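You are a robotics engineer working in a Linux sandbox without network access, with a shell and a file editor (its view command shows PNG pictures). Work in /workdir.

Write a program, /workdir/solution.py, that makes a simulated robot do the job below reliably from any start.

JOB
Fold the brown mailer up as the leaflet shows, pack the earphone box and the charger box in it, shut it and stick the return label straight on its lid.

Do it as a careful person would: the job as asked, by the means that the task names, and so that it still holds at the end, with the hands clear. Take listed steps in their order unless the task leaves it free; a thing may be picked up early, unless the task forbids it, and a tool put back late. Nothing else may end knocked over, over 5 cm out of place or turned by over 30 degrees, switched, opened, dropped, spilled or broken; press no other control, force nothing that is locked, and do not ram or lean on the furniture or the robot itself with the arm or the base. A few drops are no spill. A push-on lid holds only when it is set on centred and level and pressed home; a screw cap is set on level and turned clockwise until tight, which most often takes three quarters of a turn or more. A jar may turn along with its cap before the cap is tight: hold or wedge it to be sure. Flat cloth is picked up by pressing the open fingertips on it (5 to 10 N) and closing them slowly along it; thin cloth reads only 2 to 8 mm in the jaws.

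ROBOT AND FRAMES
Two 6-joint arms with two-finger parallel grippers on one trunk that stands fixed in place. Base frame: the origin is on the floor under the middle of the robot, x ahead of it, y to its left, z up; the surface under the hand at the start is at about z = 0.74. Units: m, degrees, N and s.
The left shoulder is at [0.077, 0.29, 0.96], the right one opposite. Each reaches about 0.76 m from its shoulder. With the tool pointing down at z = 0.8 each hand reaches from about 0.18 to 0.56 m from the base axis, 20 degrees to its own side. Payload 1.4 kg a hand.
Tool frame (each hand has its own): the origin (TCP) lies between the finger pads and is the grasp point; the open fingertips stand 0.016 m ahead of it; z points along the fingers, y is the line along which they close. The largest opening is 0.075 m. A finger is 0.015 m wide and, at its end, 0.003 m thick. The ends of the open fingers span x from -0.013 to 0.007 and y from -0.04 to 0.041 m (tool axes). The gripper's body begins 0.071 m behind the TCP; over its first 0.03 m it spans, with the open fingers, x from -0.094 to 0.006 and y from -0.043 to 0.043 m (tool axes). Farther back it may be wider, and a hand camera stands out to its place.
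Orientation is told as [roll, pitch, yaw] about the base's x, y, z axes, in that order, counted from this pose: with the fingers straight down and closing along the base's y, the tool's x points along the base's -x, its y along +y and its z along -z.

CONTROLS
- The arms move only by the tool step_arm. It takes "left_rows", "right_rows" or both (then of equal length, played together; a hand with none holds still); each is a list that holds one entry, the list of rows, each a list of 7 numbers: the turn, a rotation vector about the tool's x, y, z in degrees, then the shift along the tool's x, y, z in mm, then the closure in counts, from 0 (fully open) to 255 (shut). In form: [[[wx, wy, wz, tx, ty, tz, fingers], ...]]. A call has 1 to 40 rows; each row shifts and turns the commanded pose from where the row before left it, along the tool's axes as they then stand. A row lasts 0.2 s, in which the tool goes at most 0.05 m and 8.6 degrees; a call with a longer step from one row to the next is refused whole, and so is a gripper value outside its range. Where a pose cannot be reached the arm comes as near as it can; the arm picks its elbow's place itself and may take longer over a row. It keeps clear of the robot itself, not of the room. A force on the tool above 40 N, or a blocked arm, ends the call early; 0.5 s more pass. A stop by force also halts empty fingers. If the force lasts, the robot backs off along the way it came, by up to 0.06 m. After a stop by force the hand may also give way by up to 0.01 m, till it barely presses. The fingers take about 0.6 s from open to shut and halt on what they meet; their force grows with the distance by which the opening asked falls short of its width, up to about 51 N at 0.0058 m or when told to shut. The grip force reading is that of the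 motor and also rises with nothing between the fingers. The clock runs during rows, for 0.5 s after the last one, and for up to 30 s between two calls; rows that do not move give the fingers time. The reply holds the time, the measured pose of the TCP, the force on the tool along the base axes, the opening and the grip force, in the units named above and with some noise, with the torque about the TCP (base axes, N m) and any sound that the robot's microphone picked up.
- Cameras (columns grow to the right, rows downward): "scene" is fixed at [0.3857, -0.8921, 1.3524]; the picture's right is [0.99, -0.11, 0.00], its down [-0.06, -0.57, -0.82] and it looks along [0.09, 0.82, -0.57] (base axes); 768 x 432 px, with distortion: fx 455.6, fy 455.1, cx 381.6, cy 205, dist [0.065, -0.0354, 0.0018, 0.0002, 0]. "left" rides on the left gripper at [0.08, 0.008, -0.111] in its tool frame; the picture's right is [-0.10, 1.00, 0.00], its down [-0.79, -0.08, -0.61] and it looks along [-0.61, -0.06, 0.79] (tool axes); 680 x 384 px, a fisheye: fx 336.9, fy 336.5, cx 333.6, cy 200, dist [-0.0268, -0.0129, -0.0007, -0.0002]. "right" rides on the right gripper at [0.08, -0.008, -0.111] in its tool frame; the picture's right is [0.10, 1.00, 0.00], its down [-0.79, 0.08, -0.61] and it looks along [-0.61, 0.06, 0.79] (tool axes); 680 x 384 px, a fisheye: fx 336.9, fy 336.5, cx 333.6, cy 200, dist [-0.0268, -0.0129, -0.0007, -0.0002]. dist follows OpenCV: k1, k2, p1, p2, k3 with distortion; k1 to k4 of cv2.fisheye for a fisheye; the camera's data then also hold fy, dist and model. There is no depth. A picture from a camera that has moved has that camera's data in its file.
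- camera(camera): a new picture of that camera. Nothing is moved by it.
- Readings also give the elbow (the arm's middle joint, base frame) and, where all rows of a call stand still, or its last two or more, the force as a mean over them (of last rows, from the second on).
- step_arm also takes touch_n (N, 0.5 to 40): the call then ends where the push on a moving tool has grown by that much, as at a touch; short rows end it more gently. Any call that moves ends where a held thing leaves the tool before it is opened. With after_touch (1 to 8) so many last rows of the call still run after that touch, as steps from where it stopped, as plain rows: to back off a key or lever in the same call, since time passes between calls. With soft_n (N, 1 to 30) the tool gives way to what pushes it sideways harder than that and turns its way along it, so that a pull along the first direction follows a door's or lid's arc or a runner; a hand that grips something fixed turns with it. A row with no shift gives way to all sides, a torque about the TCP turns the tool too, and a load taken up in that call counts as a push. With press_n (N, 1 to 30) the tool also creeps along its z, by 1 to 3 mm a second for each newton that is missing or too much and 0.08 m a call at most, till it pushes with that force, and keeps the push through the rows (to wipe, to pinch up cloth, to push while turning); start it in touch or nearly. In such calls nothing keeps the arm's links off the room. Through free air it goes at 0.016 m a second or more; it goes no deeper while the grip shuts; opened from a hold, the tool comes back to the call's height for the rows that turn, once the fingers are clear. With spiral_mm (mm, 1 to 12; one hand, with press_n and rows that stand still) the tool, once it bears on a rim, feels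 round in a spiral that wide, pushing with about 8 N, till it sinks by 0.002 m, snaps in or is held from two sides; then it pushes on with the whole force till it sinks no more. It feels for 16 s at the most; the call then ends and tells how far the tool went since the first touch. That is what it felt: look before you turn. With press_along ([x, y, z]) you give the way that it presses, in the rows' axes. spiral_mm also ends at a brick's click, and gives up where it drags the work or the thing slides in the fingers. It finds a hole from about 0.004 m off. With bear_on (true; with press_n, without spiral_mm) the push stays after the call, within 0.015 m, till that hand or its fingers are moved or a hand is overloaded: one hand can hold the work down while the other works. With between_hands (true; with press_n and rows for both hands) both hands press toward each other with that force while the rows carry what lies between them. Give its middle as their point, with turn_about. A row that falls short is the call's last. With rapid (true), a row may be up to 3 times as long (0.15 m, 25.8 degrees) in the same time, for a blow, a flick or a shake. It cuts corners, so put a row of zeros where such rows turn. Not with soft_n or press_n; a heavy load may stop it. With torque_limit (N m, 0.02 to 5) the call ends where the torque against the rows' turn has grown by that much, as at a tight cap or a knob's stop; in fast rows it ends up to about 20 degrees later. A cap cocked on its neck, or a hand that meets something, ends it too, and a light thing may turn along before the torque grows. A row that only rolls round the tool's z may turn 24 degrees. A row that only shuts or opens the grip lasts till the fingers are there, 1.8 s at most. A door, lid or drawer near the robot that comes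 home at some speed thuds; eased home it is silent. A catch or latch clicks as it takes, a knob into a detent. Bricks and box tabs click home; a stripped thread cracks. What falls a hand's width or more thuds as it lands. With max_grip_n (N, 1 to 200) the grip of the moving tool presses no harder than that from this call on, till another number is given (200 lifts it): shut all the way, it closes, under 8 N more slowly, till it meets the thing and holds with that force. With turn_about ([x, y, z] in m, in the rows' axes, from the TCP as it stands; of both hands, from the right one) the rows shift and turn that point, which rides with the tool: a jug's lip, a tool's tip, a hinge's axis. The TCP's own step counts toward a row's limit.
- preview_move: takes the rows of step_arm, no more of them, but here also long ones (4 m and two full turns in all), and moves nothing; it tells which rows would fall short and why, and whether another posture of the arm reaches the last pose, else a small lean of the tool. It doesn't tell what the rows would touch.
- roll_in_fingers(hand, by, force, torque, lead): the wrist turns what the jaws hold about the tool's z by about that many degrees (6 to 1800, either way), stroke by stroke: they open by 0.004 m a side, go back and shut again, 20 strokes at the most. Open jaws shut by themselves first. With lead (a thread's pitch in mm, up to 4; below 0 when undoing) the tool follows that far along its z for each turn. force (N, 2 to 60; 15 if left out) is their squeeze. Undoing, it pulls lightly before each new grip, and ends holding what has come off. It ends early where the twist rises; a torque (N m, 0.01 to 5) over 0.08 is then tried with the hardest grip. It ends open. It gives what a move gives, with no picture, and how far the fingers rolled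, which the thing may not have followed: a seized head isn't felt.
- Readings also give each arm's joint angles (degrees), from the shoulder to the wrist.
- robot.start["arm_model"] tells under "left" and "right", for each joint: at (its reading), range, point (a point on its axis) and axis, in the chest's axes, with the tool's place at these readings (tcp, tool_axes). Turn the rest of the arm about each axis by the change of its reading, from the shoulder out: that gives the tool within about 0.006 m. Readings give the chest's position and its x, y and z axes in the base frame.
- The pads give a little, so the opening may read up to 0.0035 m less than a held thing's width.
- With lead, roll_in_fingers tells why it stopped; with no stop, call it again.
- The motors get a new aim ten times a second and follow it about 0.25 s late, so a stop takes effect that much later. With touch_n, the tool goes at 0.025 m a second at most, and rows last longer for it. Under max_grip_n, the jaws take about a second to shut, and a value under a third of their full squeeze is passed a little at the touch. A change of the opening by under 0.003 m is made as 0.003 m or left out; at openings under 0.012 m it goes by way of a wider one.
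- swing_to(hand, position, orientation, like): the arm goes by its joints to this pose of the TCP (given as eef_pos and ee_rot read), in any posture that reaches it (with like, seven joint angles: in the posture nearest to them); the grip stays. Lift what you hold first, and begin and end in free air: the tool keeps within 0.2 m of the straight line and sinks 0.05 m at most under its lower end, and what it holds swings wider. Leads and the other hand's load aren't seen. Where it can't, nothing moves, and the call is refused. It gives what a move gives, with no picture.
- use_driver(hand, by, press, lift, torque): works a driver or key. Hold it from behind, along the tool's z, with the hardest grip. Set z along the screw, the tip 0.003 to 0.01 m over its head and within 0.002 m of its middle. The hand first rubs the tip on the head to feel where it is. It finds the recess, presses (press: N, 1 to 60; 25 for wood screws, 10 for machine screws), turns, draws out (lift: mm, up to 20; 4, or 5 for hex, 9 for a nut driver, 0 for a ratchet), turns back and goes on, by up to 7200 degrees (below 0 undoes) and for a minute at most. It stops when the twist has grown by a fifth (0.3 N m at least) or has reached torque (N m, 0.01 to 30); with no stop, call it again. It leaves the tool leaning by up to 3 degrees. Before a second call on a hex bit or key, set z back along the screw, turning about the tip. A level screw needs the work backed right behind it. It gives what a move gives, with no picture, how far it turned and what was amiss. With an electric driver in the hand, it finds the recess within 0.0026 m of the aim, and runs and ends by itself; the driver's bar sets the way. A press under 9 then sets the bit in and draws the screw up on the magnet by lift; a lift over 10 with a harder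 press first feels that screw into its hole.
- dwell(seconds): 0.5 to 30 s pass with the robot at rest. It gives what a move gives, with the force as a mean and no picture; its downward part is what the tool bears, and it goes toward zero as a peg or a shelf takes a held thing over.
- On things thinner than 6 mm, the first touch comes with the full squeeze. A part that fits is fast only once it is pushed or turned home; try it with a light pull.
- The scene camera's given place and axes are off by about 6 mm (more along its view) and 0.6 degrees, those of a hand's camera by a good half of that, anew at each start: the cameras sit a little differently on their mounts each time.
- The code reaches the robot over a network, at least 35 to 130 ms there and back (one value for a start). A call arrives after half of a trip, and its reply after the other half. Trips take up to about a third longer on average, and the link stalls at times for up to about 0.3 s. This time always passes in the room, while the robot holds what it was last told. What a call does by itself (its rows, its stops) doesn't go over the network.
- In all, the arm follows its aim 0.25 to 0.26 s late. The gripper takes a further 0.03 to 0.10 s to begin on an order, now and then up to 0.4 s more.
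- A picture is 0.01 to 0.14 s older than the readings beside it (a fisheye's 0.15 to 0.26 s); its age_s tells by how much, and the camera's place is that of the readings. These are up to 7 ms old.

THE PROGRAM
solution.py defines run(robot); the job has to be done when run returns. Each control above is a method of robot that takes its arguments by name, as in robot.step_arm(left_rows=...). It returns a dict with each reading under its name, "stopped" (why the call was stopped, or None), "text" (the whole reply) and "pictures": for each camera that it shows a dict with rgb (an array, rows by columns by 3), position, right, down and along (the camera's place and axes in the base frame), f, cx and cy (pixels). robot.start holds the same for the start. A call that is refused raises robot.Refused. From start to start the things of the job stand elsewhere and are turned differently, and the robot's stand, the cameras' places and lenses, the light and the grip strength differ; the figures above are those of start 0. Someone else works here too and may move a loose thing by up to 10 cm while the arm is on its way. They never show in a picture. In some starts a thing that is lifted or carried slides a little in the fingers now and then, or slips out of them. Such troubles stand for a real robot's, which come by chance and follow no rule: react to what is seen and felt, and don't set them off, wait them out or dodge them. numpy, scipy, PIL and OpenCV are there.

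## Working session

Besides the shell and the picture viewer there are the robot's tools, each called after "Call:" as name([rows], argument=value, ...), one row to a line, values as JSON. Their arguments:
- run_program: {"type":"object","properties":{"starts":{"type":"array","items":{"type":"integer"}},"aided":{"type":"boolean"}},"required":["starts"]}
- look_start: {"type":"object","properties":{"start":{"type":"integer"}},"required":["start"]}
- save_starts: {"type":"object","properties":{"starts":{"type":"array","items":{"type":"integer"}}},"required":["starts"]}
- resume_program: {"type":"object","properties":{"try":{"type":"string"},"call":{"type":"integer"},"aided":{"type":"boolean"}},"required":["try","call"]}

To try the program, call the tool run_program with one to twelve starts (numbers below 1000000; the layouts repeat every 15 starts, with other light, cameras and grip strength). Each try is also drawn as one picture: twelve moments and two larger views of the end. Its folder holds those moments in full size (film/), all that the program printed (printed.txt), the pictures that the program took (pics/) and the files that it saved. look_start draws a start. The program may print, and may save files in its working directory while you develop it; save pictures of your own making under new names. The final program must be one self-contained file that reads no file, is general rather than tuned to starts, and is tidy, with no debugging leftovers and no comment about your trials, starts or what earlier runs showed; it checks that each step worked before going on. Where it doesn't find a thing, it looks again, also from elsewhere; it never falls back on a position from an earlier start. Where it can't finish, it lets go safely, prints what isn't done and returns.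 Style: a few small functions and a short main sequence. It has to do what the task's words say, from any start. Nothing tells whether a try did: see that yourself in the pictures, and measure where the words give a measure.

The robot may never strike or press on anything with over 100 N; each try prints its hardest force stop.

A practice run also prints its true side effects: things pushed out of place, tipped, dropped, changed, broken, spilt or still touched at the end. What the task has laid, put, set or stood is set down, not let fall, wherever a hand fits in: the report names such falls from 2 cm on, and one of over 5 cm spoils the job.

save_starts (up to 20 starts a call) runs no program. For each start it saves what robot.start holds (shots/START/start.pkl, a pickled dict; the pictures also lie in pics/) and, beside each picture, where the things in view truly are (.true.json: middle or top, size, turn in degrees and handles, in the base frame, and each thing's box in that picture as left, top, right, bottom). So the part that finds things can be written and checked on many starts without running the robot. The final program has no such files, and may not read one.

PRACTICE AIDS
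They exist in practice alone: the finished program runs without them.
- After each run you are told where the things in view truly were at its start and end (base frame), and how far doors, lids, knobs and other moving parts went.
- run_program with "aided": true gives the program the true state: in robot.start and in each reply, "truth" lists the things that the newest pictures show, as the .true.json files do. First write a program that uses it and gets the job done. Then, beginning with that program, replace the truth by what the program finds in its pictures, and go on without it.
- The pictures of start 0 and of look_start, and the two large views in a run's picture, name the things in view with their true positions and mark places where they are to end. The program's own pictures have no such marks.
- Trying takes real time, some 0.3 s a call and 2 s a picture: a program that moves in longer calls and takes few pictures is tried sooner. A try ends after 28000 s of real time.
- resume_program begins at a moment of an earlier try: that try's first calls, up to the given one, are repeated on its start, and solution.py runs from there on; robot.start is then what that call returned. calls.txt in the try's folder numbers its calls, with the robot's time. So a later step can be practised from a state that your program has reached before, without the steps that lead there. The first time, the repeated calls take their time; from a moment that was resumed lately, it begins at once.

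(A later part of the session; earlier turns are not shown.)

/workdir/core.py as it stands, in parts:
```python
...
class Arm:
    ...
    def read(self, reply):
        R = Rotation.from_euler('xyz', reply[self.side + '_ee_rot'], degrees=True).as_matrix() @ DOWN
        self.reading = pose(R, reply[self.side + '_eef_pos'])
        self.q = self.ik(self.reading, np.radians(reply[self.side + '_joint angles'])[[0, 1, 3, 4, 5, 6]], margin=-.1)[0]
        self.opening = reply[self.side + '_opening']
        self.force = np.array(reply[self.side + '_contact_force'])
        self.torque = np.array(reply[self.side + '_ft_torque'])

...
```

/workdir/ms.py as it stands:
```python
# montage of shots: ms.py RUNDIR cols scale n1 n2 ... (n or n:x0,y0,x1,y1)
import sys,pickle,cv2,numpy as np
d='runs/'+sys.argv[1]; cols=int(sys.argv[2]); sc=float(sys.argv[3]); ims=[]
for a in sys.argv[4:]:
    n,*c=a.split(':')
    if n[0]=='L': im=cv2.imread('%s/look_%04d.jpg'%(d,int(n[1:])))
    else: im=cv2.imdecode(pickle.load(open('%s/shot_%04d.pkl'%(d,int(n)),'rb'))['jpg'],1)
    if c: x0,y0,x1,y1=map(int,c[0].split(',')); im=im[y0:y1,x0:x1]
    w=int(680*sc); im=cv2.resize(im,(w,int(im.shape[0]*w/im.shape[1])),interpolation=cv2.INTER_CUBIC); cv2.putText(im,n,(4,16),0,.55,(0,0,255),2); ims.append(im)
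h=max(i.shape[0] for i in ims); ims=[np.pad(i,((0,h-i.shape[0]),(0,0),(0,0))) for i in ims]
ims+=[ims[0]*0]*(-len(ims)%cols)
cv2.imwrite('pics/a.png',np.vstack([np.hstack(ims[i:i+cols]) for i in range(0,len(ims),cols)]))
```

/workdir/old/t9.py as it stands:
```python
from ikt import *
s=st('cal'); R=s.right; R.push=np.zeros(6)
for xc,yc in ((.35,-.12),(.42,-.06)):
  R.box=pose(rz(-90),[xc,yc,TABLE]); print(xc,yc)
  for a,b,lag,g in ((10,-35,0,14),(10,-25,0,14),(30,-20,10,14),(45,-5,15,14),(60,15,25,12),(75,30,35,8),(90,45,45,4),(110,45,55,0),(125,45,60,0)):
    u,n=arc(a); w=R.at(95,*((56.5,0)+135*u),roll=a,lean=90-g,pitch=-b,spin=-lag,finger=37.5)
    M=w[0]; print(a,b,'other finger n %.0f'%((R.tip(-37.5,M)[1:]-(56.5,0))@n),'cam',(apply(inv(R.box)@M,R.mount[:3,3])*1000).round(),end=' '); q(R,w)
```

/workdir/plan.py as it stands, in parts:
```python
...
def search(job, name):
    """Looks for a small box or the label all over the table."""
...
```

```bash
cd /workdir && grep -n 'DONE turn the left' -A70 runs/085_start1014/log.txt | cut -c1-250
```

```text
94:== DONE turn the left ears in (cpu 1) resume at 249 t 408.4
95-  252 best pose [ 390. -100.] -90 cost 0 now 39 room 14 @2 clear 22 support 140 free 21
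96-  254 spots [-215.  -10.  190.  -10.] cost 0
97-  257 stroke to [ 390. -100.] -90
98-look 259 r  105 0.68 d [-0.3 -7.4  0. ] box [ 395. -118.] -90  
99-  260 stroke to [ 390. -100.] -90
100-look 262 r  111 0.69 d [ 1.4  1.2 -0.3] box [ 391. -101.] -90  
101-look 267 r  127 0.55 d [ 0.9  9.1 -0.5] box [ 381. -101.] -90  back 61(?) front 91(?)
102-look 274 r  344 0.64 d [ 9.2 15.8  2.8] box [367. -91.] -90  back 60(?) front 90(?)
103-look 277 r  163 0.51 d [-1.4 -1.2  0.1] box [367. -91.] -91  back 61(?) front 90(?)
104-pinch    279 r tip [ 78.   68.3 135.3] goal [ 77.   70.4 134.9] F [ 1.1  2.5 -0.6] op 2.2
105-look 282 l  127 0.62 d [ 1.9 -0.9  0.5] box [364. -94.] -92  back 80(?) Louter -0(?)
106-  282 best pose [ 370. -100.] -95 cost 0 now 17 room 17 @9 clear 21 support 112 free 18
107-half     286 l tip [167.2  -1.7  92.9] goal [169.5  -6.5  86.5] F [ 0.6 -0.6  0. ] op 0.0
108-span     288 l tip [92.8 -8.4 55. ] goal [95.  -6.1 54.9] F [ 1.9 -2.3  2.9] op 63.9
109-astride  293 l tip [88.4 -5.9 44.8] goal [95. -6. 42.] F [ 1.5 -2.5  3.2] op 50.0
110-  NOTE 296 483.8 ['stopped in row 2 (left hand): the held thing left the tool; the commanded pose is now the measured one']
111-astride  297 l tip [91.3 -1.6 23.2] goal [94.9 -5.9 20.1] F [ 0.2 -0.5  2. ] op 25.9
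112-squeeze  299 l tip [92.  -1.7 25.7] goal [95.5 -6.  22. ] F [-3.1  2.7 -0.4] op 8.5
113-press    301 l tip [92.3 -4.1 23.4] goal [95.5 -6.  20. ] F [-1.3 -0.9 12.9] op 9.2
114-  NOTE 302 490.6 ['heard: click, click']
115-press    302 l tip [93.9 -4.4 21.5] goal [95.5 -6.  20. ] F [ 0.9 -2.8 17.1] op 9.2
116-== DONE fold the left side (cpu 8) resume at 307 t 499.1
117-DESYNC   309 r tip [251.5  -6.9 107.1] goal [250.1  -5.9 105.1] F [-0.2  0.7 -0.1] op 0.0
118-look 311 r  134 0.64 d [-2.4 -1.7 -4.8] box [ 371. -101.] -95  back 86(?) Router -0(?)
119-  311 best pose [ 390. -100.] -90 cost 0 now 20 room 22 @7 clear 116 support 140 free 88
120-half     315 r tip [166.8  -6.   86.2] goal [169.3  -6.4  86.7] F [ 1.8  2.7 -1.8] op 0.0
121-span     317 r tip [101.7  -3.8  55.5] goal [95. -6. 55.] F [ 8.8 -2.6  5.9] op 63.9
122-astride  321 r tip [95.6 -7.4 39.6] goal [95. -6. 42.] F [ 2.1 -0.6  2. ] op 50.4
123-astride  324 r tip [92.9 -5.2 19.9] goal [95. -6. 20.] F [-1.3  0.3 -0.7] op 25.6
124-squeeze  326 r tip [93.  -2.3 28.2] goal [95.5 -6.  22. ] F [-2.5  0.2  0.1] op 2.2
125-!! FAILED 326 the right side has not rolled over ['fold_right_side:346', 'latch_side:295', 'require:85']
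126-== failure resume at 326 t 527.8
127-DESYNC   336 l tip [ 85.8  -7.2 110.3] goal [ 83.1  -5.9 111.8] F [ 2.2 -1.6 -0.3] op 23.8
128-look 338 l  84 0.48 d [-10.2  23.8   2.8] box [380. -93.] -81  
129-  341 second guess (76, np.float64(0.4444444444444444)) (76, np.float64(0.4444444444444444)) [380.4 -92.8] -79.73064505631616
130-look 341 l  76 0.44 d [ 0.8  0.9 -1. ] box [380. -93.] -80  
131-look 346 r  130 0.64 d [-0.2  9.6  1.4] box [374. -95.] -80  back 83(?) Router 41(?)
132-  346 best pose [ 390. -100.] -80 cost 0 now 8 room 21 @0 clear 119 support 124 free 91
133-half     350 r tip [160.2  -7.9  91.9] goal [169.3  -6.3  86.8] F [ 1.1  0.9 -0.6] op 0.0
134-span     352 r tip [ 86.9 -14.4  53.6] goal [95. -6. 55.] F [ 1.4 -0.1  0.4] op 64.4
135-astride  356 r tip [ 88.9 -14.   34.7] goal [95. -6. 42.] F [ 0.7 -0.7  0.6] op 50.4
136-astride  359 r tip [ 94.4 -10.6  15.1] goal [95. -6. 20.] F [-0.   0.5 -0.1] op 25.4
137-squeeze  361 r tip [92.4 -5.1 20.7] goal [95.5 -6.  22. ] F [-2.2  2.1 -0.4] op 2.2
138-!! FAILED 361 the right side has not rolled over ['fold_right_side:346', 'latch_side:295', 'require:85']
139-== failure resume at 361 t 580.8
140-look 372 l  93 0.54 d [-4.  10.3 -1.7] box [382. -99.] -77  
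141-look 377 r  125 0.59 d [-1.9  2.1 -0.3] box [ 385. -100.] -78  back 83(?) Router 41(?)
142-  377 best pose [ 390. -100.] -80 cost 0 now 1 room 21 @0 clear 119 support 124 free 92
143-half     381 r tip [159.1  -8.9  91.8] goal [169.3  -6.2  86.8] F [ 0.8  1.  -0.6] op 0.0
144-span     383 r tip [ 85.3 -14.4  53.7] goal [95. -6. 55.] F [-0.2  0.5  0.4] op 63.9
145-astride  387 r tip [ 88.4 -16.5  33.4] goal [95. -6. 42.] F [ 0.4 -0.6  1.1] op 49.9
146-astride  390 r tip [ 95.1 -10.7  15.2] goal [95. -6. 20.] F [-0.4  0.8 -0.3] op 25.9
147-squeeze  392 r tip [91.2 -6.1 20.9] goal [95.5 -6.  22. ] F [-1.6  1.2 -0.4] op 2.2
148-!! FAILED 392 the right side has not rolled over ['fold_right_side:346', 'latch_side:295', 'require:85']
149-== failure resume at 392 t 630.5
150-GAVE UP fold the right side the right side has not rolled over
```

```bash
cd /workdir && python3 ms.py 085_start1014 3 1 L277 L282 L311 327 329 L346 L338 362 364 && grep -E '^(30[7-9]|31[0-9]|32[0-6]) ' runs/085_start1014/trace.txt | cut -c1-200; grep 'look .*Lfronte\|look .*Rfronte' runs/085_*/log.txt | cut -c1-220
```

```text
runs/085_start1000/log.txt:look 168 r  130 0.61 d [ -4.1 -15.2  -0.1] box [ 368. -218.] -89  front 92(?) Rfronte -35(?) Lfronte -30(?)
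runs/085_start1000/log.txt:look 194 r  150 0.74 d [ 2.9 -0.   0.9] box [ 361. -214.] -89  back 65(?) front 84(?) Rfronte 80(?) Rbacke 80(?)
runs/085_start1000/log.txt:look 211 l  155 0.85 d [ 1.1 -2.1  1. ] box [ 362. -218.] -90  back 54(?) front 85(?) Lfronte 80(?) Lbacke 81(?)
runs/085_start1001/log.txt:look 197 r  139 0.66 d [ -7.  -15.8   1. ] box [ 381. -200.] -89  front 92(?) Rfronte -42(?) Lfronte -30(?)
runs/085_start1001/log.txt:look 223 r  128 0.62 d [3.8 0.5 1.2] box [ 373. -195.] -90  back 58(?) front 80(?) Rfronte 81(?) Rbacke 81(?)
runs/085_start1001/log.txt:look 240 l  124 0.76 d [ 2.8 -1.7  1.1] box [ 375. -203.] -90  back 54(?) front 86(?) Lfronte 80(?) Lbacke 82(?)
runs/085_start1002/log.txt:look 168 r  135 0.67 d [ -5.2 -10.1   0.3] box [ 347. -183.] -89  front 93(?) Rfronte -35(?) Lfronte -30(?)
runs/085_start1002/log.txt:look 211 r  134 0.70 d [4.2 0.3 1.1] box [ 395. -275.] -94  back 68(?) front 84(?) Rfronte 80(?) Rbacke 80(?)
runs/085_start1002/log.txt:look 228 l  141 0.84 d [0.9 3.8 0.2] box [ 394. -280.] -94  back 53(?) front 84(?) Lfronte 80(?) Lbacke 81(?)
runs/085_start1003/log.txt:look 179 r  134 0.67 d [-5.1 -8.3 -1.2] box [ 344. -201.] -88  front 80(?) Rfronte -34(?) Lfronte -30(?)
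runs/085_start1003/log.txt:look 223 r  139 0.71 d [3.4 1.3 0. ] box [ 374. -194.] -90  back 64(?) front 83(?) Rfronte 80(?) Rbacke 81(?)
runs/085_start1003/log.txt:look 240 l  131 0.76 d [ 2.7 -2.2  1. ] box [ 378. -199.] -90  back 53(?) front 86(?) Lfronte 80(?) Lbacke 81(?)
runs/085_start1008/log.txt:look 207 r  133 0.65 d [ -9.4 -20.7   1.7] box [ 386. -258.] -93  front 91(?) Rfronte -36(?) Lfronte -30(?)
runs/085_start1008/log.txt:look 210 r  133 0.63 d [ 0.1  1.3 -1.5] box [ 386. -258.] -93  front 93(?) Rfronte -36(?) Lfronte -30(?)
runs/085_start1008/log.txt:look 237 r  143 0.74 d [1.4 1.7 0.3] box [ 378. -255.] -93  back 66(?) front 84(?) Rfronte 80(?) Rbacke 80(?)
runs/085_start1008/log.txt:look 254 l  142 0.83 d [ 1.  -2.7  0.6] box [ 382. -259.] -94  back 53(?) front 86(?) Lfronte 80(?) Lbacke 81(?)
runs/085_start1009/log.txt:look 144 r  119 0.60 d [-5.7 -7.6  0.4] box [ 379. -185.] -89  front 85(?) Rfronte -36(?) Lfronte -30(?)
runs/085_start1009/log.txt:look 171 r  138 0.69 d [3.3 0.8 0.9] box [ 370. -178.] -90  back 58(?) front 81(?) Rfronte 80(?) Rbacke 81(?)
runs/085_start1009/log.txt:look 188 l  139 0.83 d [ 0.6 -8.7  1.2] box [ 376. -183.] -91  back 56(?) front 82(?) Lfronte 80(?) Lbacke 82(?)
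runs/085_start1012/log.txt:look 177 r  129 0.64 d [ -5.8 -17.3   2. ] box [ 381. -199.] -88  front 91(?) Rfronte -38(?) Lfronte -30(?)
runs/085_start1012/log.txt:look 180 r  137 0.63 d [-1.   1.6 -0.8] box [ 380. -200.] -88  front 92(?) Rfronte -41(?) Lfronte -30(?)
runs/085_start1012/log.txt:look 206 r  143 0.73 d [5.2 0.7 0.5] box [ 371. -194.] -90  back 59(?) front 81(?) Rfronte 80(?) Rbacke 80(?)
runs/085_start1012/log.txt:look 223 l  135 0.82 d [ 2.7 -0.7  0.5] box [ 373. -200.] -90  back 55(?) front 86(?) Lfronte 80(?) Lbacke 81(?)
runs/085_start1014/log.txt:look 189 r  142 0.66 d [-5.8 -7.1 -1. ] box [ 344. -181.] -90  front 81(?) Rfronte -37(?) Lfronte -30(?)
runs/085_start1014/log.txt:look 232 r  150 0.71 d [ 3.8  0.7 -0.1] box [ 380. -213.] -94  back 54(?) front 83(?) Rfronte 80(?) Rbacke 81(?)
runs/085_start1014/log.txt:look 250 l  137 0.74 d [ 2.8 -1.7  0.5] box [ 382. -218.] -94  back 53(?) front 86(?) Lfronte 80(?) Lbacke 81(?)Traceback (most recent call last):
  File "/workdir/ms.py", line 7, in <module>
    else: im=cv2.imdecode(pickle.load(open('%s/shot_%04d.pkl'%(d,int(n)),'rb'))['jpg'],1)
                                      ~~~~^^^^^^^^^^^^^^^^^^^^^^^^^^^^^^^^^^^^
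FileNotFoundError: [Errno 2] No such file or directory: 'runs/085_start1014/shot_0327.pkl'
```

View /workdir/pics/a.png

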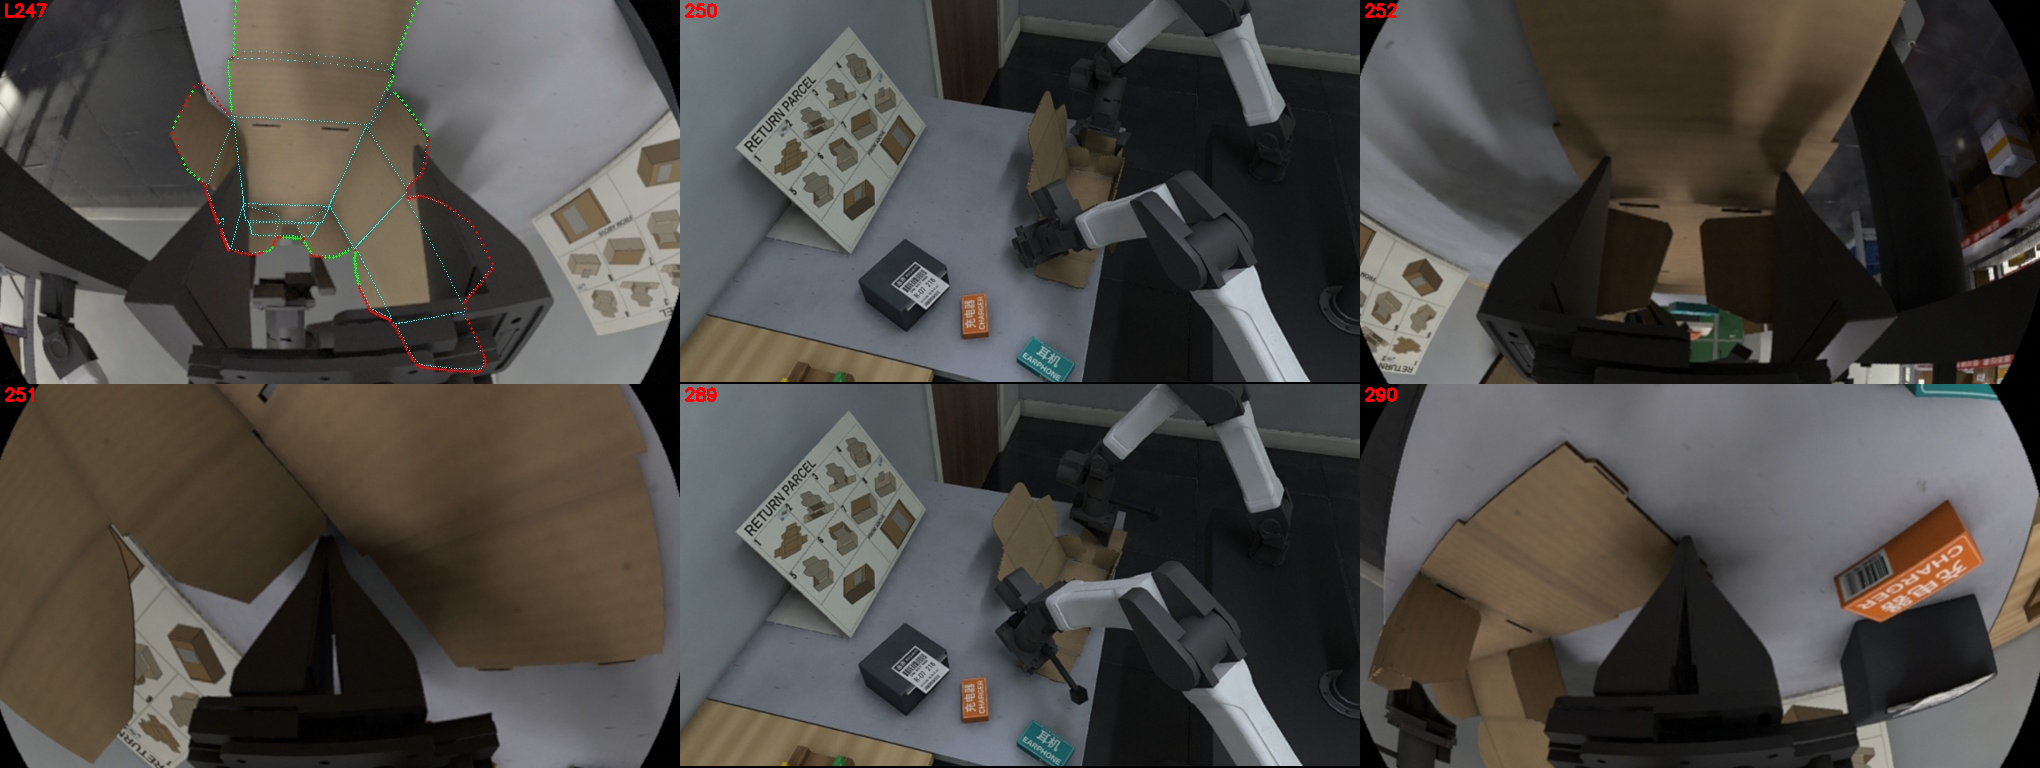

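```bash
cd /workdir && python3 ms.py 085_start1014 3 1 L277 L282 L311 L338 L346 L377 && grep -E '^(30[7-9]|31[0-9]|32[0-6]) ' runs/085_start1014/trace.txt | cut -c1-200; ls runs/085_start1014/film
```

```text
307 499.1 step move r tip [220.1  -1.8 130.5] goal [220.   0. 130.] F [ 0.1  0.7 -0.7] op 40.1 q [-21.  11. 118.  50.  50. -52.]
308 501.3 step move r tip [251.4  -6.8 107.2] goal [250.1  -5.9 105.1] F [0.3 0.3 0.9] op 0.0 q [-39.  11. 137.  20.  37. -11.]
309 502.1 step move r tip [251.5  -6.9 107.1] goal [250.1  -5.9 105.1] F [-0.2  0.7 -0.1] op 0.0 q [-39.  11. 137.  20.  37. -11.]
310 502.8 swin view r tip [251.1  -5.8 106.2] goal [250.1  -5.9 105.1] F [-0.3 -0.4  0.3] op 0.0 q [-39.  11. 137.  19.  37. -10.]
312 508.1 step move l tip [97.6 -9.3 79. ] goal [93.9 -6.5 84.1] F [-0.6  0.6 -1.7] op 8.5 q [ 48.  28. 107.  20. 110.  40.]
312 508.1 step move r tip [250.1  -9.4  16.9] goal [251.8  -6.   19.1] F [ 0.6 -0.1  0.6] op 0.0 q [-24.  22. 140.  -7.  60.  -8.]
313 510.1 step move r tip [217.6  -5.1  12.5] goal [216.1  -6.   13.7] F [-0.3 -0.5 -0.2] op 0.0 q [-29.  35. 135.  -8.  38.  -2.]
314 512.1 step move l tip [ 97.1 -11.6  27. ] goal [91.7 -6.5 32. ] F [ 3.5 -3.6  8.3] op 8.6 q [ 49.  36. 107.  15. 113.  41.]
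314 512.1 step move r tip [216.7  -3.6  14.6] goal [216.1  -6.   13.7] F [ 0.9 -0.5 -0.5] op 0.0 q [-29.  34. 135.  -9.  37.  -2.]
315 514.2 step move r tip [168.9  -6.   84.1] goal [171.4  -6.4  84.6] F [ 1.8  2.7 -1.8] op 0.0 q [-21.  16. 141.  -5.  41.   9.]
316 516.2 step move r tip [107.3  -8.3  87.4] goal [105.6  -6.1  90.4] F [ 1.6  1.2 -1.2] op 63.9 q [ -8.  11. 148. -17.  50.  24.]
317 517.4 step move r tip [78.8 -3.5 77.9] goal [72.4 -6.  77.6] F [ 8.8 -2.6  5.9] op 63.9 q [ -1.  14. 150. -27.  55.  31.]
318 519.0 step move r tip [74.6 -2.8 69.1] goal [67.3 -6.  71. ] F [ 4.4 -0.6  3.3] op 63.9 q [  8.  10. 146. -15.  73.  27.]
319 520.4 step move r tip [70.7 -4.1 61.5] goal [64.1 -6.  62.3] F [ 3.8 -1.   2.5] op 64.1 q [ 18.  10. 142.  -7.  90.  25.]
320 521.7 step move r tip [74.4 -4.1 53.4] goal [66.1 -6.  52. ] F [ 4.  -1.1  2.3] op 58.3 q [ 24.  12. 139.  -3. 102.  24.]
321 522.7 step move r tip [70.6 -7.6 39.6] goal [70. -6. 42.] F [ 2.1 -0.6  2. ] op 50.4 q [ 26.  16. 138.  -3. 104.  23.]
322 523.7 step move r tip [71.9 -7.7 29.8] goal [74. -6. 30.] F [ 1.  -0.2  1.9] op 42.5 q [ 26.  17. 140.  -7. 104.  23.]
323 524.7 step move r tip [75.8 -6.5 19.8] goal [77. -6. 20.] F [-0.9 -0.4  2.3] op 35.5 q [ 25.  20. 140. -10. 104.  23.]
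324 525.6 step move r tip [79.9 -5.3 20. ] goal [82. -6. 20.] F [-1.3  0.3 -0.7] op 25.6 q [ 24.  19. 140. -10. 103.  22.]
325 526.6 step move r tip [81.7 -4.3 22. ] goal [87. -6. 20.] F [-1.4  0.  -1. ] op 16.0 q [ 23.  19. 141. -11. 102.  21.]
326 527.8 step move r tip [88.  -2.4 28.2] goal [90.5 -6.  22. ] F [-2.5  0.2  0.1] op 2.2 q [ 23.  17. 141. -10. 103.  19.]
00_0s.png
01_19s.png
02_56s.png
03_81s.png
04_111s.png
05_159s.png
06_198s.png
07_282s.png
08_355s.png
09_440s.png
10_605s.png
11_645s.png
```

View /workdir/pics/a.png

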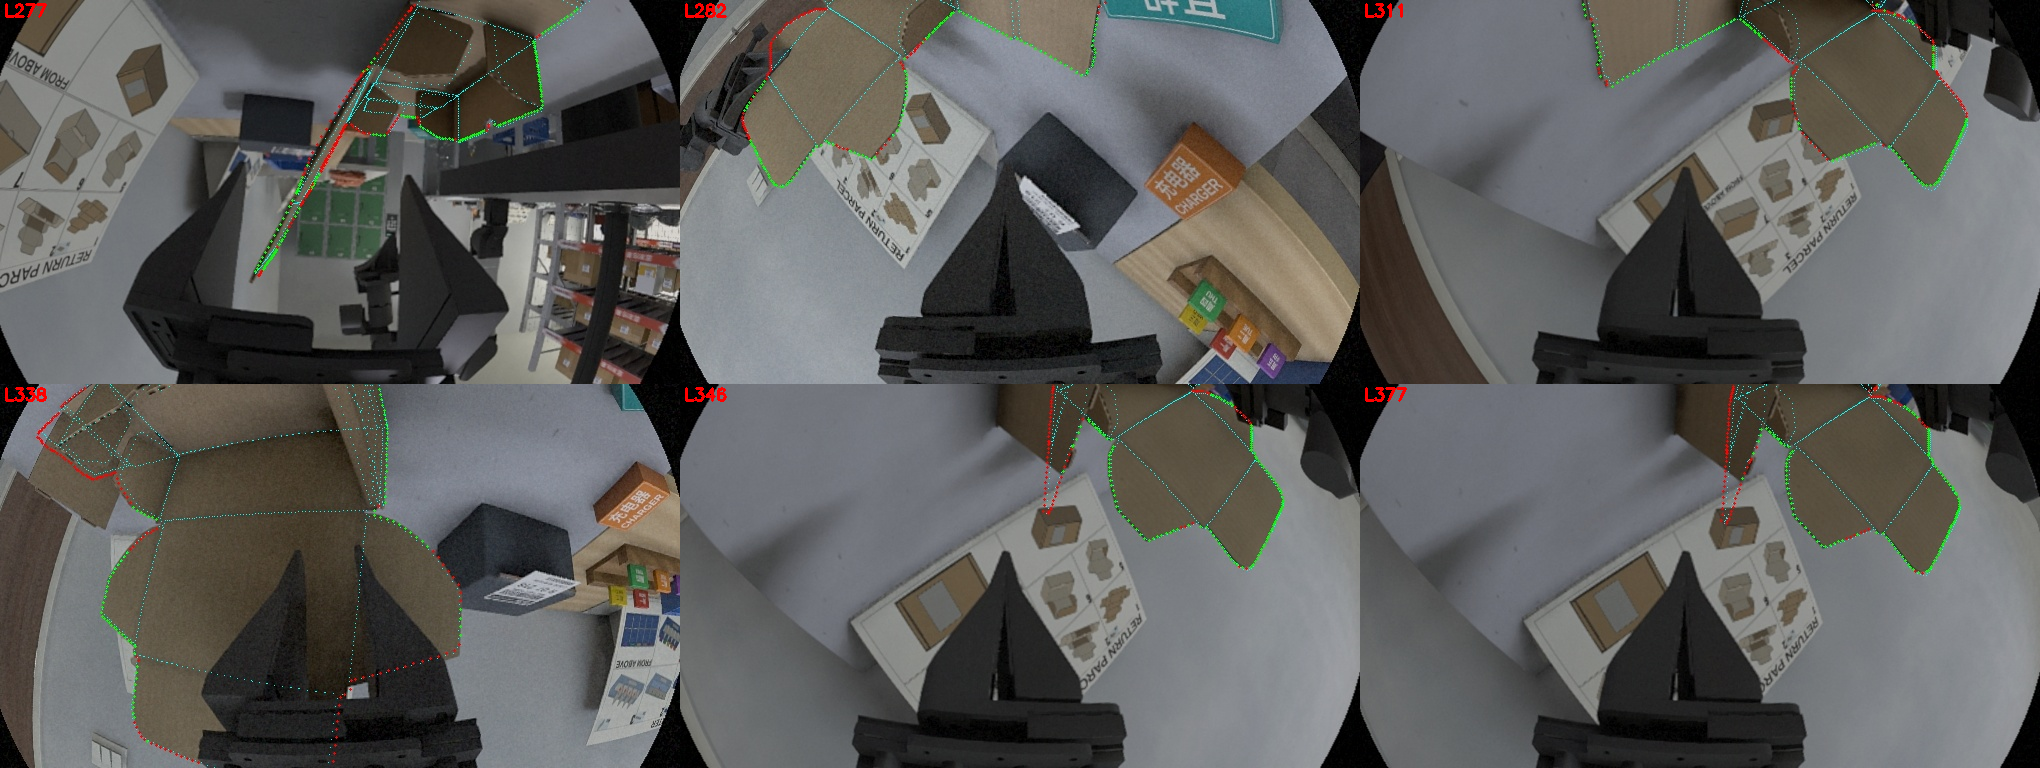

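```bash
cd /workdir && cat > /tmp/b.py <<'E'
import glob,re
for d in sorted(glob.glob('runs/08[1-5]*')):
    try: L=open(d+'/log.txt').read(); T=open(d+'/trace.txt').read().split('\n')
    except: continue
    out=[]
    for l in T:
        m=re.search(r'move (\w) tip \[(.*?)\] goal \[(.*?)\] F \[(.*?)\]',l)
        if m:
            g=[float(x) for x in m[3].split()]
            if abs(g[0]-56.6)<1 and abs(g[1]-39.6)<1: out.append('%s %s F %s'%(m[1],' '.join(m[2].split()),' '.join(m[4].split())))
    a=[re.findall(r'(?:back|[RL]backe)=-?\d+',l) for l in L.split('\n') if 'ANG ear ' in l]
    b=re.findall(r'back (\d+)\(.*?\) front \d+\(.*?\) [RL]fronte',L)
    print(d[5:],out,b,' '.join(sum(a,[])))
E
python3 /tmp/b.py | cut -c1-250; grep -h '^span\|^half' runs/08[345]*/log.txt | grep ' r tip' | cut -c1-120
```

```text
081_start220 ['r 55.6 38.3 10.6 F 1.3 -2.2 0.6', 'l 58.1 40.9 8.9 F 3.2 -2.7 -0.2'] ['55', '54'] back=56 Lbacke=-7 Rbacke=145 Rbacke=74 back=53 Lbacke=144 back=56 Lbacke=74
081_start221 ['r 55. 38.6 11. F 0.8 -3.2 0.7', 'l 58.3 40.9 8.9 F 2.5 -1.5 -0.3'] ['58', '54'] back=59 Lbacke=-7 Rbacke=144 Rbacke=73 back=54 Lbacke=142 back=56 Lbacke=72
081_start222 ['r 56.1 38.7 8.1 F 1.6 -1.9 -0.9', 'l 59.3 38.3 7.9 F 2.6 -4.3 -0.2'] ['59', '53'] back=62 Lbacke=-7 Rbacke=145 Rbacke=74 back=51 Lbacke=140 back=56 Lbacke=71
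081_start238 ['r 55. 38.6 11.3 F 0.9 -3.4 0.7', 'l 55.9 39.5 10.1 F 1.7 -2. -0.8'] ['57', '54'] back=58 Lbacke=-7 Rbacke=144 Rbacke=73 back=50 Lbacke=146 back=56 Lbacke=74
082_start234 ['r 55.9 40.8 9.9 F 0.6 -1.6 0.8', 'l 57.1 40.7 12.3 F 3. -1.9 0.4'] ['53', '52'] back=57 Rbacke=143 Lbacke=-8 Rbacke=73 back=50 Lbacke=135 back=56 Lbacke=69
082_start236 ['r 56.5 42. 9.7 F 0.4 -2.3 0.5', 'l 59.4 41.3 9.8 F 0.9 -2.2 -0.8'] ['58', '55'] back=59 Lbacke=-6 Rbacke=152 Rbacke=77 back=53 Lbacke=141 back=56 Lbacke=72
082_start243 [] [] 
082_start247 ['r 55.7 37.5 11. F 2.1 -2.3 0.3', 'l 56.7 39. 9.6 F 0.9 -2.9 1.'] ['58', '55'] back=59 Lbacke=-7 Rbacke=140 Rbacke=72 back=52 Lbacke=142 back=56 Lbacke=73
083_start300 ['r 58.1 42.4 13.5 F 0.6 -1.4 0.4', 'l 58.1 39.3 9.3 F 3.3 -2.6 0.4'] ['65', '54'] back=68 Lbacke=-7 Rbacke=151 Rbacke=78 back=54 Lbacke=146 back=56 Lbacke=75
083_start301 ['r 56.2 37.1 10.8 F 1.1 -2.8 1.2', 'l 58.6 39.9 9. F 2.2 -2.1 0.'] ['56', '55'] back=57 Lbacke=-8 Rbacke=141 Rbacke=73 back=55 Lbacke=143 back=56 Lbacke=74
083_start302 ['r 56.3 44.1 12.9 F 1.2 -2.1 1.9', 'l 60. 40.1 9. F 4. -3. 0.8'] ['65', '55'] back=66 Lbacke=-7 Rbacke=160 Rbacke=82 back=52 Lbacke=142 back=56 Lbacke=73
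083_start304 ['r 57.3 43.9 13.9 F 0.8 -2.8 0.', 'l 59.3 39.5 10. F 2.4 -1.3 1.4'] ['65', '57'] back=62 Rbacke=162 Lbacke=-6 Rbacke=84 back=56 Lbacke=143 Lbacke=73
084_start305 ['r 58.9 45.9 12.8 F 1. -3.4 1.3', 'l 126.7 56.8 5.5 F -0.2 -0.6 1.4', 'l 60.6 39.7 8. F 4.3 -4.1 1.'] ['63', '53'] back=64 Lbacke=-7 Rbacke=157 Rbacke=80 back=53 Lbacke=146 back=56 Lbacke=75
084_start306 ['r 55. 37.5 10.4 F 0.6 -1.6 0.2', 'l 59.4 41.3 9.8 F 1.9 -2.9 0.2'] ['57', '53'] back=60 Lbacke=-7 Rbacke=140 Rbacke=72 back=50 Lbacke=142 back=56 Lbacke=73
084_start308 ['r 56.4 45.8 12.9 F 0.5 -1.7 1.5', 'l 55.2 38.9 10.7 F 1.9 -3.6 0.2'] ['65', '54'] back=68 Lbacke=-8 Rbacke=155 Rbacke=79 back=52 Lbacke=141 back=56 Lbacke=72
084_start319 ['r 56.5 43.7 13. F 0.5 -1.9 1.1', 'l 58.8 41.9 10.1 F 1.8 -1.6 0.6'] ['65', '55'] back=66 Lbacke=-8 Rbacke=156 Rbacke=80 back=57 Lbacke=141 Lbacke=72
085_start1000 ['r 55.8 44. 14. F 1.3 -1.8 2.4', 'l 58.2 39.9 10.3 F 2.2 -1.3 0.2'] ['65', '54'] 
085_start1001 ['r 55.4 39.7 9. F -0.1 -2.5 0.6', 'l 58.7 40. 8.2 F 2.7 -3. 0.4'] ['58', '54'] 
085_start1002 ['r 55.9 39.5 11. F 0.2 -0.6 0.6', 'l 60.3 40.5 7.4 F 3.5 -3.7 1.3'] ['68', '53'] 
085_start1003 ['r 56.2 44.4 13.8 F 0.7 -3.2 0.9', 'l 56.5 39. 11. F -0. -2.9 2.'] ['64', '53'] 
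085_start1008 ['r 57.5 43. 11.7 F 0.9 -0.9 0.', 'l 60.4 40.5 8.2 F 3.9 -3.5 1.4'] ['66', '53'] 
085_start1009 ['r 57.1 41.5 7.7 F 2.1 -3.1 -0.2', 'l 58.8 42.6 10.3 F 2.7 -1.9 0.1'] ['58', '56'] 
085_start1012 ['r 54.6 38.3 9.7 F 0.1 -2.6 1.3', 'l 58.2 40.1 7.3 F 2.7 -2.1 -0.1'] ['59', '55'] 
085_start1014 ['r 55.4 37.9 11. F -0.2 -2.5 1.1', 'l 55.8 40.1 11.2 F 3.1 -3.4 1.1'] ['54', '53'] 
half     337 r tip [168.9  -7.1  90.1] goal [169.2  -6.4  86.7] F [ 3.1  1.3 -0.6] op 0.0
span     340 r tip [ 92.9 -14.8  54.7] goal [95. -6. 55.] F [2.7 1.2 0.5] op 63.6
half     308 r tip [165.5  -7.2  86.6] goal [169.2  -6.4  86.7] F [ 0.6  2.  -3.3] op 0.0
span     311 r tip [ 89.8 -13.7  52.8] goal [95. -6. 55.] F [ 2.5 -0.2  1.9] op 64.3
half     353 r tip [165.   -5.2  91.3] goal [169.2  -6.4  86.7] F [ 3.3  1.5 -0.7] op 0.0
span     356 r tip [ 92.6 -11.5  51.8] goal [95. -6. 55.] F [ 2.6 -0.9  1.8] op 63.8
half     378 r tip [165.6  -5.   91.9] goal [169.3  -6.4  86.7] F [ 2.8  0.9 -0.8] op 0.0
span     381 r tip [ 91.5 -10.1  53.9] goal [95. -6. 55.] F [2.3 0.4 2.9] op 63.6
half     368 r tip [166.   -8.3  88.2] goal [169.3  -6.4  86.7] F [ 1.5  2.6 -2.7] op 0.0
span     371 r tip [ 89.  -12.4  55.6] goal [95. -6. 55.] F [2.8 0.6 1.6] op 63.8
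half     276 r tip [165.1  -6.1  89. ] goal [169.2  -6.4  86.7] F [ 1.9  0.5 -0.9] op 0.0
span     279 r tip [ 88.7 -11.3  53.3] goal [95. -6. 55.] F [2.6 0.5 1.1] op 63.7
half     260 r tip [165.   -5.6  91.6] goal [169.2  -6.4  86.7] F [ 1.9  0.7 -1.8] op 0.0
span     263 r tip [ 91.5 -12.4  54.3] goal [95. -6. 55.] F [ 2.8 -1.   1.9] op 63.6
half     270 r tip [163.8  -5.7  90.5] goal [169.2  -6.4  86.7] F [ 1.7  0.7 -1.2] op 0.0
span     272 r tip [ 86.5 -12.8  53. ] goal [95. -6. 55.] F [2.3 0.5 1.6] op 64.0
half     318 r tip [166.5  -6.   88.7] goal [169.3  -6.5  86.6] F [1.6 2.2 0.1] op 0.0
span     320 r tip [ 88.9 -11.9  54.9] goal [95. -6. 55.] F [2.5 0.2 1.7] op 64.0
half     311 r tip [168.   -6.6  90.6] goal [169.3  -6.4  86.7] F [ 1.4  1.4 -2. ] op 0.0
span     313 r tip [ 90.8 -13.8  54.5] goal [95. -6. 55.] F [2.4 0.7 1.7] op 63.6
half     320 r tip [165.6  -6.7  90.2] goal [169.2  -6.3  86.7] F [ 2.8  1.2 -0.4] op 0.0
span     322 r tip [ 89.1 -12.8  53.9] goal [95. -6. 55.] F [2.2 0.2 2.1] op 64.3
half     315 r tip [166.9  -5.9  89.8] goal [169.2  -6.3  86.7] F [ 2.8  1.3 -0.5] op 0.0
span     317 r tip [ 91.1 -10.9  52.6] goal [95. -6. 55.] F [ 2.6 -0.9  1.5] op 64.0
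half     259 r tip [162.9  -5.7  89.2] goal [169.2  -6.4  86.7] F [ 3.1  2.6 -0.8] op 0.0
span     261 r tip [ 88.2 -12.1  53.3] goal [95. -6. 55.] F [ 2.2 -1.   1.6] op 64.3
half     283 r tip [163.8  -6.8  89.5] goal [169.2  -6.4  86.7] F [ 3.5  0.8 -0.6] op 0.0
span     285 r tip [ 88.5 -12.1  54.8] goal [95. -6. 55.] F [ 2.2 -0.3  1. ] op 63.6
half     315 r tip [166.8  -6.   86.2] goal [169.3  -6.4  86.7] F [ 1.8  2.7 -1.8] op 0.0
span     317 r tip [101.7  -3.8  55.5] goal [95. -6. 55.] F [ 8.8 -2.6  5.9] op 63.9
half     350 r tip [160.2  -7.9  91.9] goal [169.3  -6.3  86.8] F [ 1.1  0.9 -0.6] op 0.0
span     352 r tip [ 86.9 -14.4  53.6] goal [95. -6. 55.] F [ 1.4 -0.1  0.4] op 64.4
half     381 r tip [159.1  -8.9  91.8] goal [169.3  -6.2  86.8] F [ 0.8  1.  -0.6] op 0.0
span     383 r tip [ 85.3 -14.4  53.7] goal [95. -6. 55.] F [-0.2  0.5  0.4] op 63.9
```

```bash
cd /workdir && cat model.py | sed -n 1,90p; cat mock.py | head -40
```

```text
from core import *

# ---------------------------------------------------------------- the mailer
# Its frame: X to the right, Y from the front wall to the lid, Z up from the table; lengths in mm.


def both_halves(half):
    return half + [(-x, y) for x, y in half[::-1] if x]


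def make_panels():
    """Each panel of the flat blank: its parent, the way it extends, its crease's place, its outline.

    The base and the back wall each turn against the table, as the blank may tip over onto its lid."""
    panels = {
        'base': (None, (0, -1), -56.5, both_halves([(93.3, -56.5), (93.3, 56.5)])),
        'front': ('base', (0, -1), 56.5, both_halves([(0, -112.5), (7, -115.5), (10, -123), (90, -123), (90, -56.5)])),
        'back': (None, (0, 1), 56.5, both_halves([(90, 56.5), (90, 123.5)])),
        'lid': ('back', (0, 1), 123.5, both_halves([(82.5, 123.5), (82.5, 233.5)])),
        'flap': ('lid', (0, 1), 233.5, both_halves([(77, 233.5), (77, 275), (74, 285), (67, 292), (57, 294.5)]))}
    ear = [(90, 59.5), (138, 59.5), (141, 62.5), (141, 105.5), (116, 120), (90, 120.5)]
    inner = [(167.1, 53.5), (230.5, 50.7), (230.5, 40), (233.5, 39), (233.5, 21), (230.5, 20)]
    for side, sign in (('right', 1), ('left', -1)):
        for name, parent, crease, outline in (
                ('front ear', 'front', 90, [(x, -y) for x, y in ear]),
                ('back ear', 'back', 90, ear),
                ('outer', 'base', 93.3, [(93.3, -58), (160.3, -57.7), (160.3, 57.7), (93.3, 58)]),
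                ('top', side + ' outer', 160.3, [(160.3, -53.5), (167.1, -53.5), (167.1, 53.5), (160.3, 53.5)]),
                ('inner', side + ' top', 167.1, inner + [(x, -y) for x, y in inner[::-1]]),
                ('wing', 'lid', 82.3, [(82.3, 127), (102, 133.3), (122, 150), (139, 173), (139, 206), (82.3, 226)])):
            panels[side + ' ' + name] = (parent, (sign, 0), crease, [(sign * x, y) for x, y in outline])
    return panels


def make_rim():
    """Points along all outlines: the panel's number, the point, and the outline's direction there."""
    owner, points, along = [], [], []
    for number, (*_, outline) in enumerate(PANELS.values()):
        for a, b in zip(np.array(outline), np.roll(outline, -1, 0)):
            count = int(np.ceil(np.linalg.norm(b - a) / 5))
            for t in (np.arange(count) + .5) / count:
                owner.append(number)
                points.append([*(a + (b - a) * t) * MM, 0])
                along.append([*unit(b - a), 0])
    return np.array(owner), np.array(points), np.array(along)


PANELS = make_panels()
OWNER, RIM, ALONG = make_rim()


def fold(angles):
    """Where each panel goes when the creases stand at these angles."""
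    places = {}
    for name, (parent, way, crease, _) in PANELS.items():
        R = turn(np.radians(angles.get(name, 0)) * np.array([way[1], -way[0], 0]))
        point = np.array([way[0] * crease * MM, way[1] * crease * MM, CARD / 2])
        places[name] = places.get(parent, np.eye(4)) @ pose(R, point - R @ point)
    return places


def carry(angles, owner, points):
    M = np.array(list(fold(angles).values()))[owner]
    return np.einsum('nij,nj->ni', M[:, :3, :3], points) + M[:, :3, 3]


def silhouette(picture, camera, angles):
    """The rim points that bound the mailer in the picture: owners, flat points, pixels and outward normals."""
    owner, points = np.r_[OWNER, OWNER], np.r_[RIM, RIM + (0, 0, CARD)]
    pixels = project(picture, camera, carry(angles, owner, points))
    ahead = project(picture, camera, carry(angles, owner, points + np.r_[ALONG, ALONG] * MM))
    normals = unit(ahead - pixels + 1e-9)[:, ::-1] * (1, -1)
    zoom = 2
    mask = np.zeros(np.array(picture['rgb'].shape[:2]) * zoom, np.uint8)
    for number in range(len(PANELS)):
        low, high = np.rint(pixels[owner == number] * zoom * 8).clip(-1e5, 1e5).astype(np.int32).reshape(2, -1, 2)
        for polygon in (low, high, (low + high) // 2):
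            cv2.fillPoly(mask, [polygon], 1, shift=3)
        for a, b in zip(low, high):
            cv2.line(mask, a, b, 1, 1, shift=3)
    mask = cv2.morphologyEx(mask, cv2.MORPH_CLOSE, np.ones((9, 9))).astype(np.float32)
    across = sample(mask, (pixels[:, None] + normals[:, None] * np.array([-4, -1.2, 1.2, 4])[:, None]) * zoom)
    normals *= np.where(across[:, :1] > across[:, 3:], 1, -1)
    keep = (np.minimum(across[:, :2].sum(1), across[:, 2:].sum(1)) < .3) & (np.abs(across[:, 0] - across[:, 3]) > .9)
    keep &= ((pixels - np.roll(pixels, len(RIM), 0)) * normals).sum(1) >= 0
    return owner[keep], points[keep], pixels[keep], normals[keep]


def brownness(rgb):
    return (rgb[..., 0] - rgb[..., 2]) / (rgb.sum(-1) + .15)
# kinematic stand-in for smoke tests: the world is what the job believes
import os; os.environ['OMP_NUM_THREADS']=os.environ['OPENBLAS_NUM_THREADS']='1'
from t9 import *
import dev, inspect
class Mock:
    class Refused(Exception): pass
    def __init__(m,i):
        m.world=offline(i); m.start=dict(m.world.robot.start); m.t=0; m.op={'left':75,'right':75}; m.job=None; m.near={}
    def callers(m): return [f.name for f in traceback.extract_stack()]
    def reply(m,text=''):
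        r={'t':m.t,'text':text,'stopped':None}
        for h in m.job.hands:
            M=h.fk(h.wanted); s=h.side
            r.update({s+'_eef_pos':M[:3,3],s+'_ee_rot':Rotation.from_matrix(M[:3,:3]@DOWN).as_euler('xyz',degrees=True),s+'_joint angles':np.insert(np.degrees(h.wanted),2,0),s+'_opening':m.op[s]*MM,s+'_contact_force':np.zeros(3),s+'_ft_torque':np.zeros(3)})
        return r
    def step_arm(m,**kw):
        c=m.callers()
        for s in m.op:
            if s+'_rows' in kw:
                rows=kw[s+'_rows'][0]; assert 0<len(rows)<=40; g=rows[-1][6]; assert isinstance(g,int) and 0<=g<=255
                w={'pry':63,'grip_wall':63,'take_box':48,'pack':48,'park':48,'latch_side':9,'grip_side':9,'fold_left_side':9,'fold_right_side':9,'bring_round':9,'fold_wing':5.4,'hold_lid':2,'take_lid':2,'fold_flap':2,'fold_wings':2}
                m.op[s]=max(75*(1-g/255),([w[k] for k in c[::-1] if k in w]+[0])[0]*(g==255))
        m.t+=.5+.2*len(rows)
        return m.reply('heard: click, click' if 'latch_side' in c else '')
    def swing_to(m,**kw): return m.reply()
    def camera(m,camera):
        j=m.job; p=dict(m.start['pictures'][camera]); h=getattr(j,camera,None); C=h.now@h.given_mount if h else camera_pose(p)
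        known='find the other things' in j.done; w=j if known else m.world; E=m.world.site.edges
        im=np.full(p['rgb'].shape,.6,np.float32)
        def poly(P,col):
            P=np.array(P); P=np.concatenate([np.linspace(a,b,12) for a,b in zip(P,np.roll(P,-1,0))])
            cv2.fillPoly(im,[np.rint(project(p,C,P)*8).clip(-1e5,1e5).astype(np.int32)],col,cv2.LINE_8,3)
        x0,y1,y0,x1=E['near'][0,3],E['left'][1,3],E['right'][1,3],E['leaflet'][0,3]
        poly([(x0,y0,TABLE),(x1,y0,TABLE),(x1,y1,TABLE),(x0,y1,TABLE)],(1,1,1)); poly([(x1,y0,TABLE),(x1+.1,y0,TABLE+.2),(x1+.1,y1,TABLE+.2),(x1,y1,TABLE)],(1.3,1.25,1.1))
        A=dict(w.angles); f=[x for x in traceback.extract_stack() if x.name in('is_up','fold_flap','shut_lid') and '(' in x.line.split('loose')[-1] and 'loose' in x.line and 'watcher' not in x.line]
        if f: A.update({'is_up':{'front' if j.angles.get('back',0)>9 else 'back':16},'fold_flap':{'flap':66},'shut_lid':{'lid':91}}[f[0].name])
        for n,M in fold(A).items():
            for z in (0,1.5,3): poly(apply(w.box@M,np.c_[PANELS[n][3],[z]*len(PANELS[n][3])]*MM),(.8,.62,.45))
        T=dict(w.site.things)
        if 'pack' in m.callers() and 'take_box' not in m.callers():
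```

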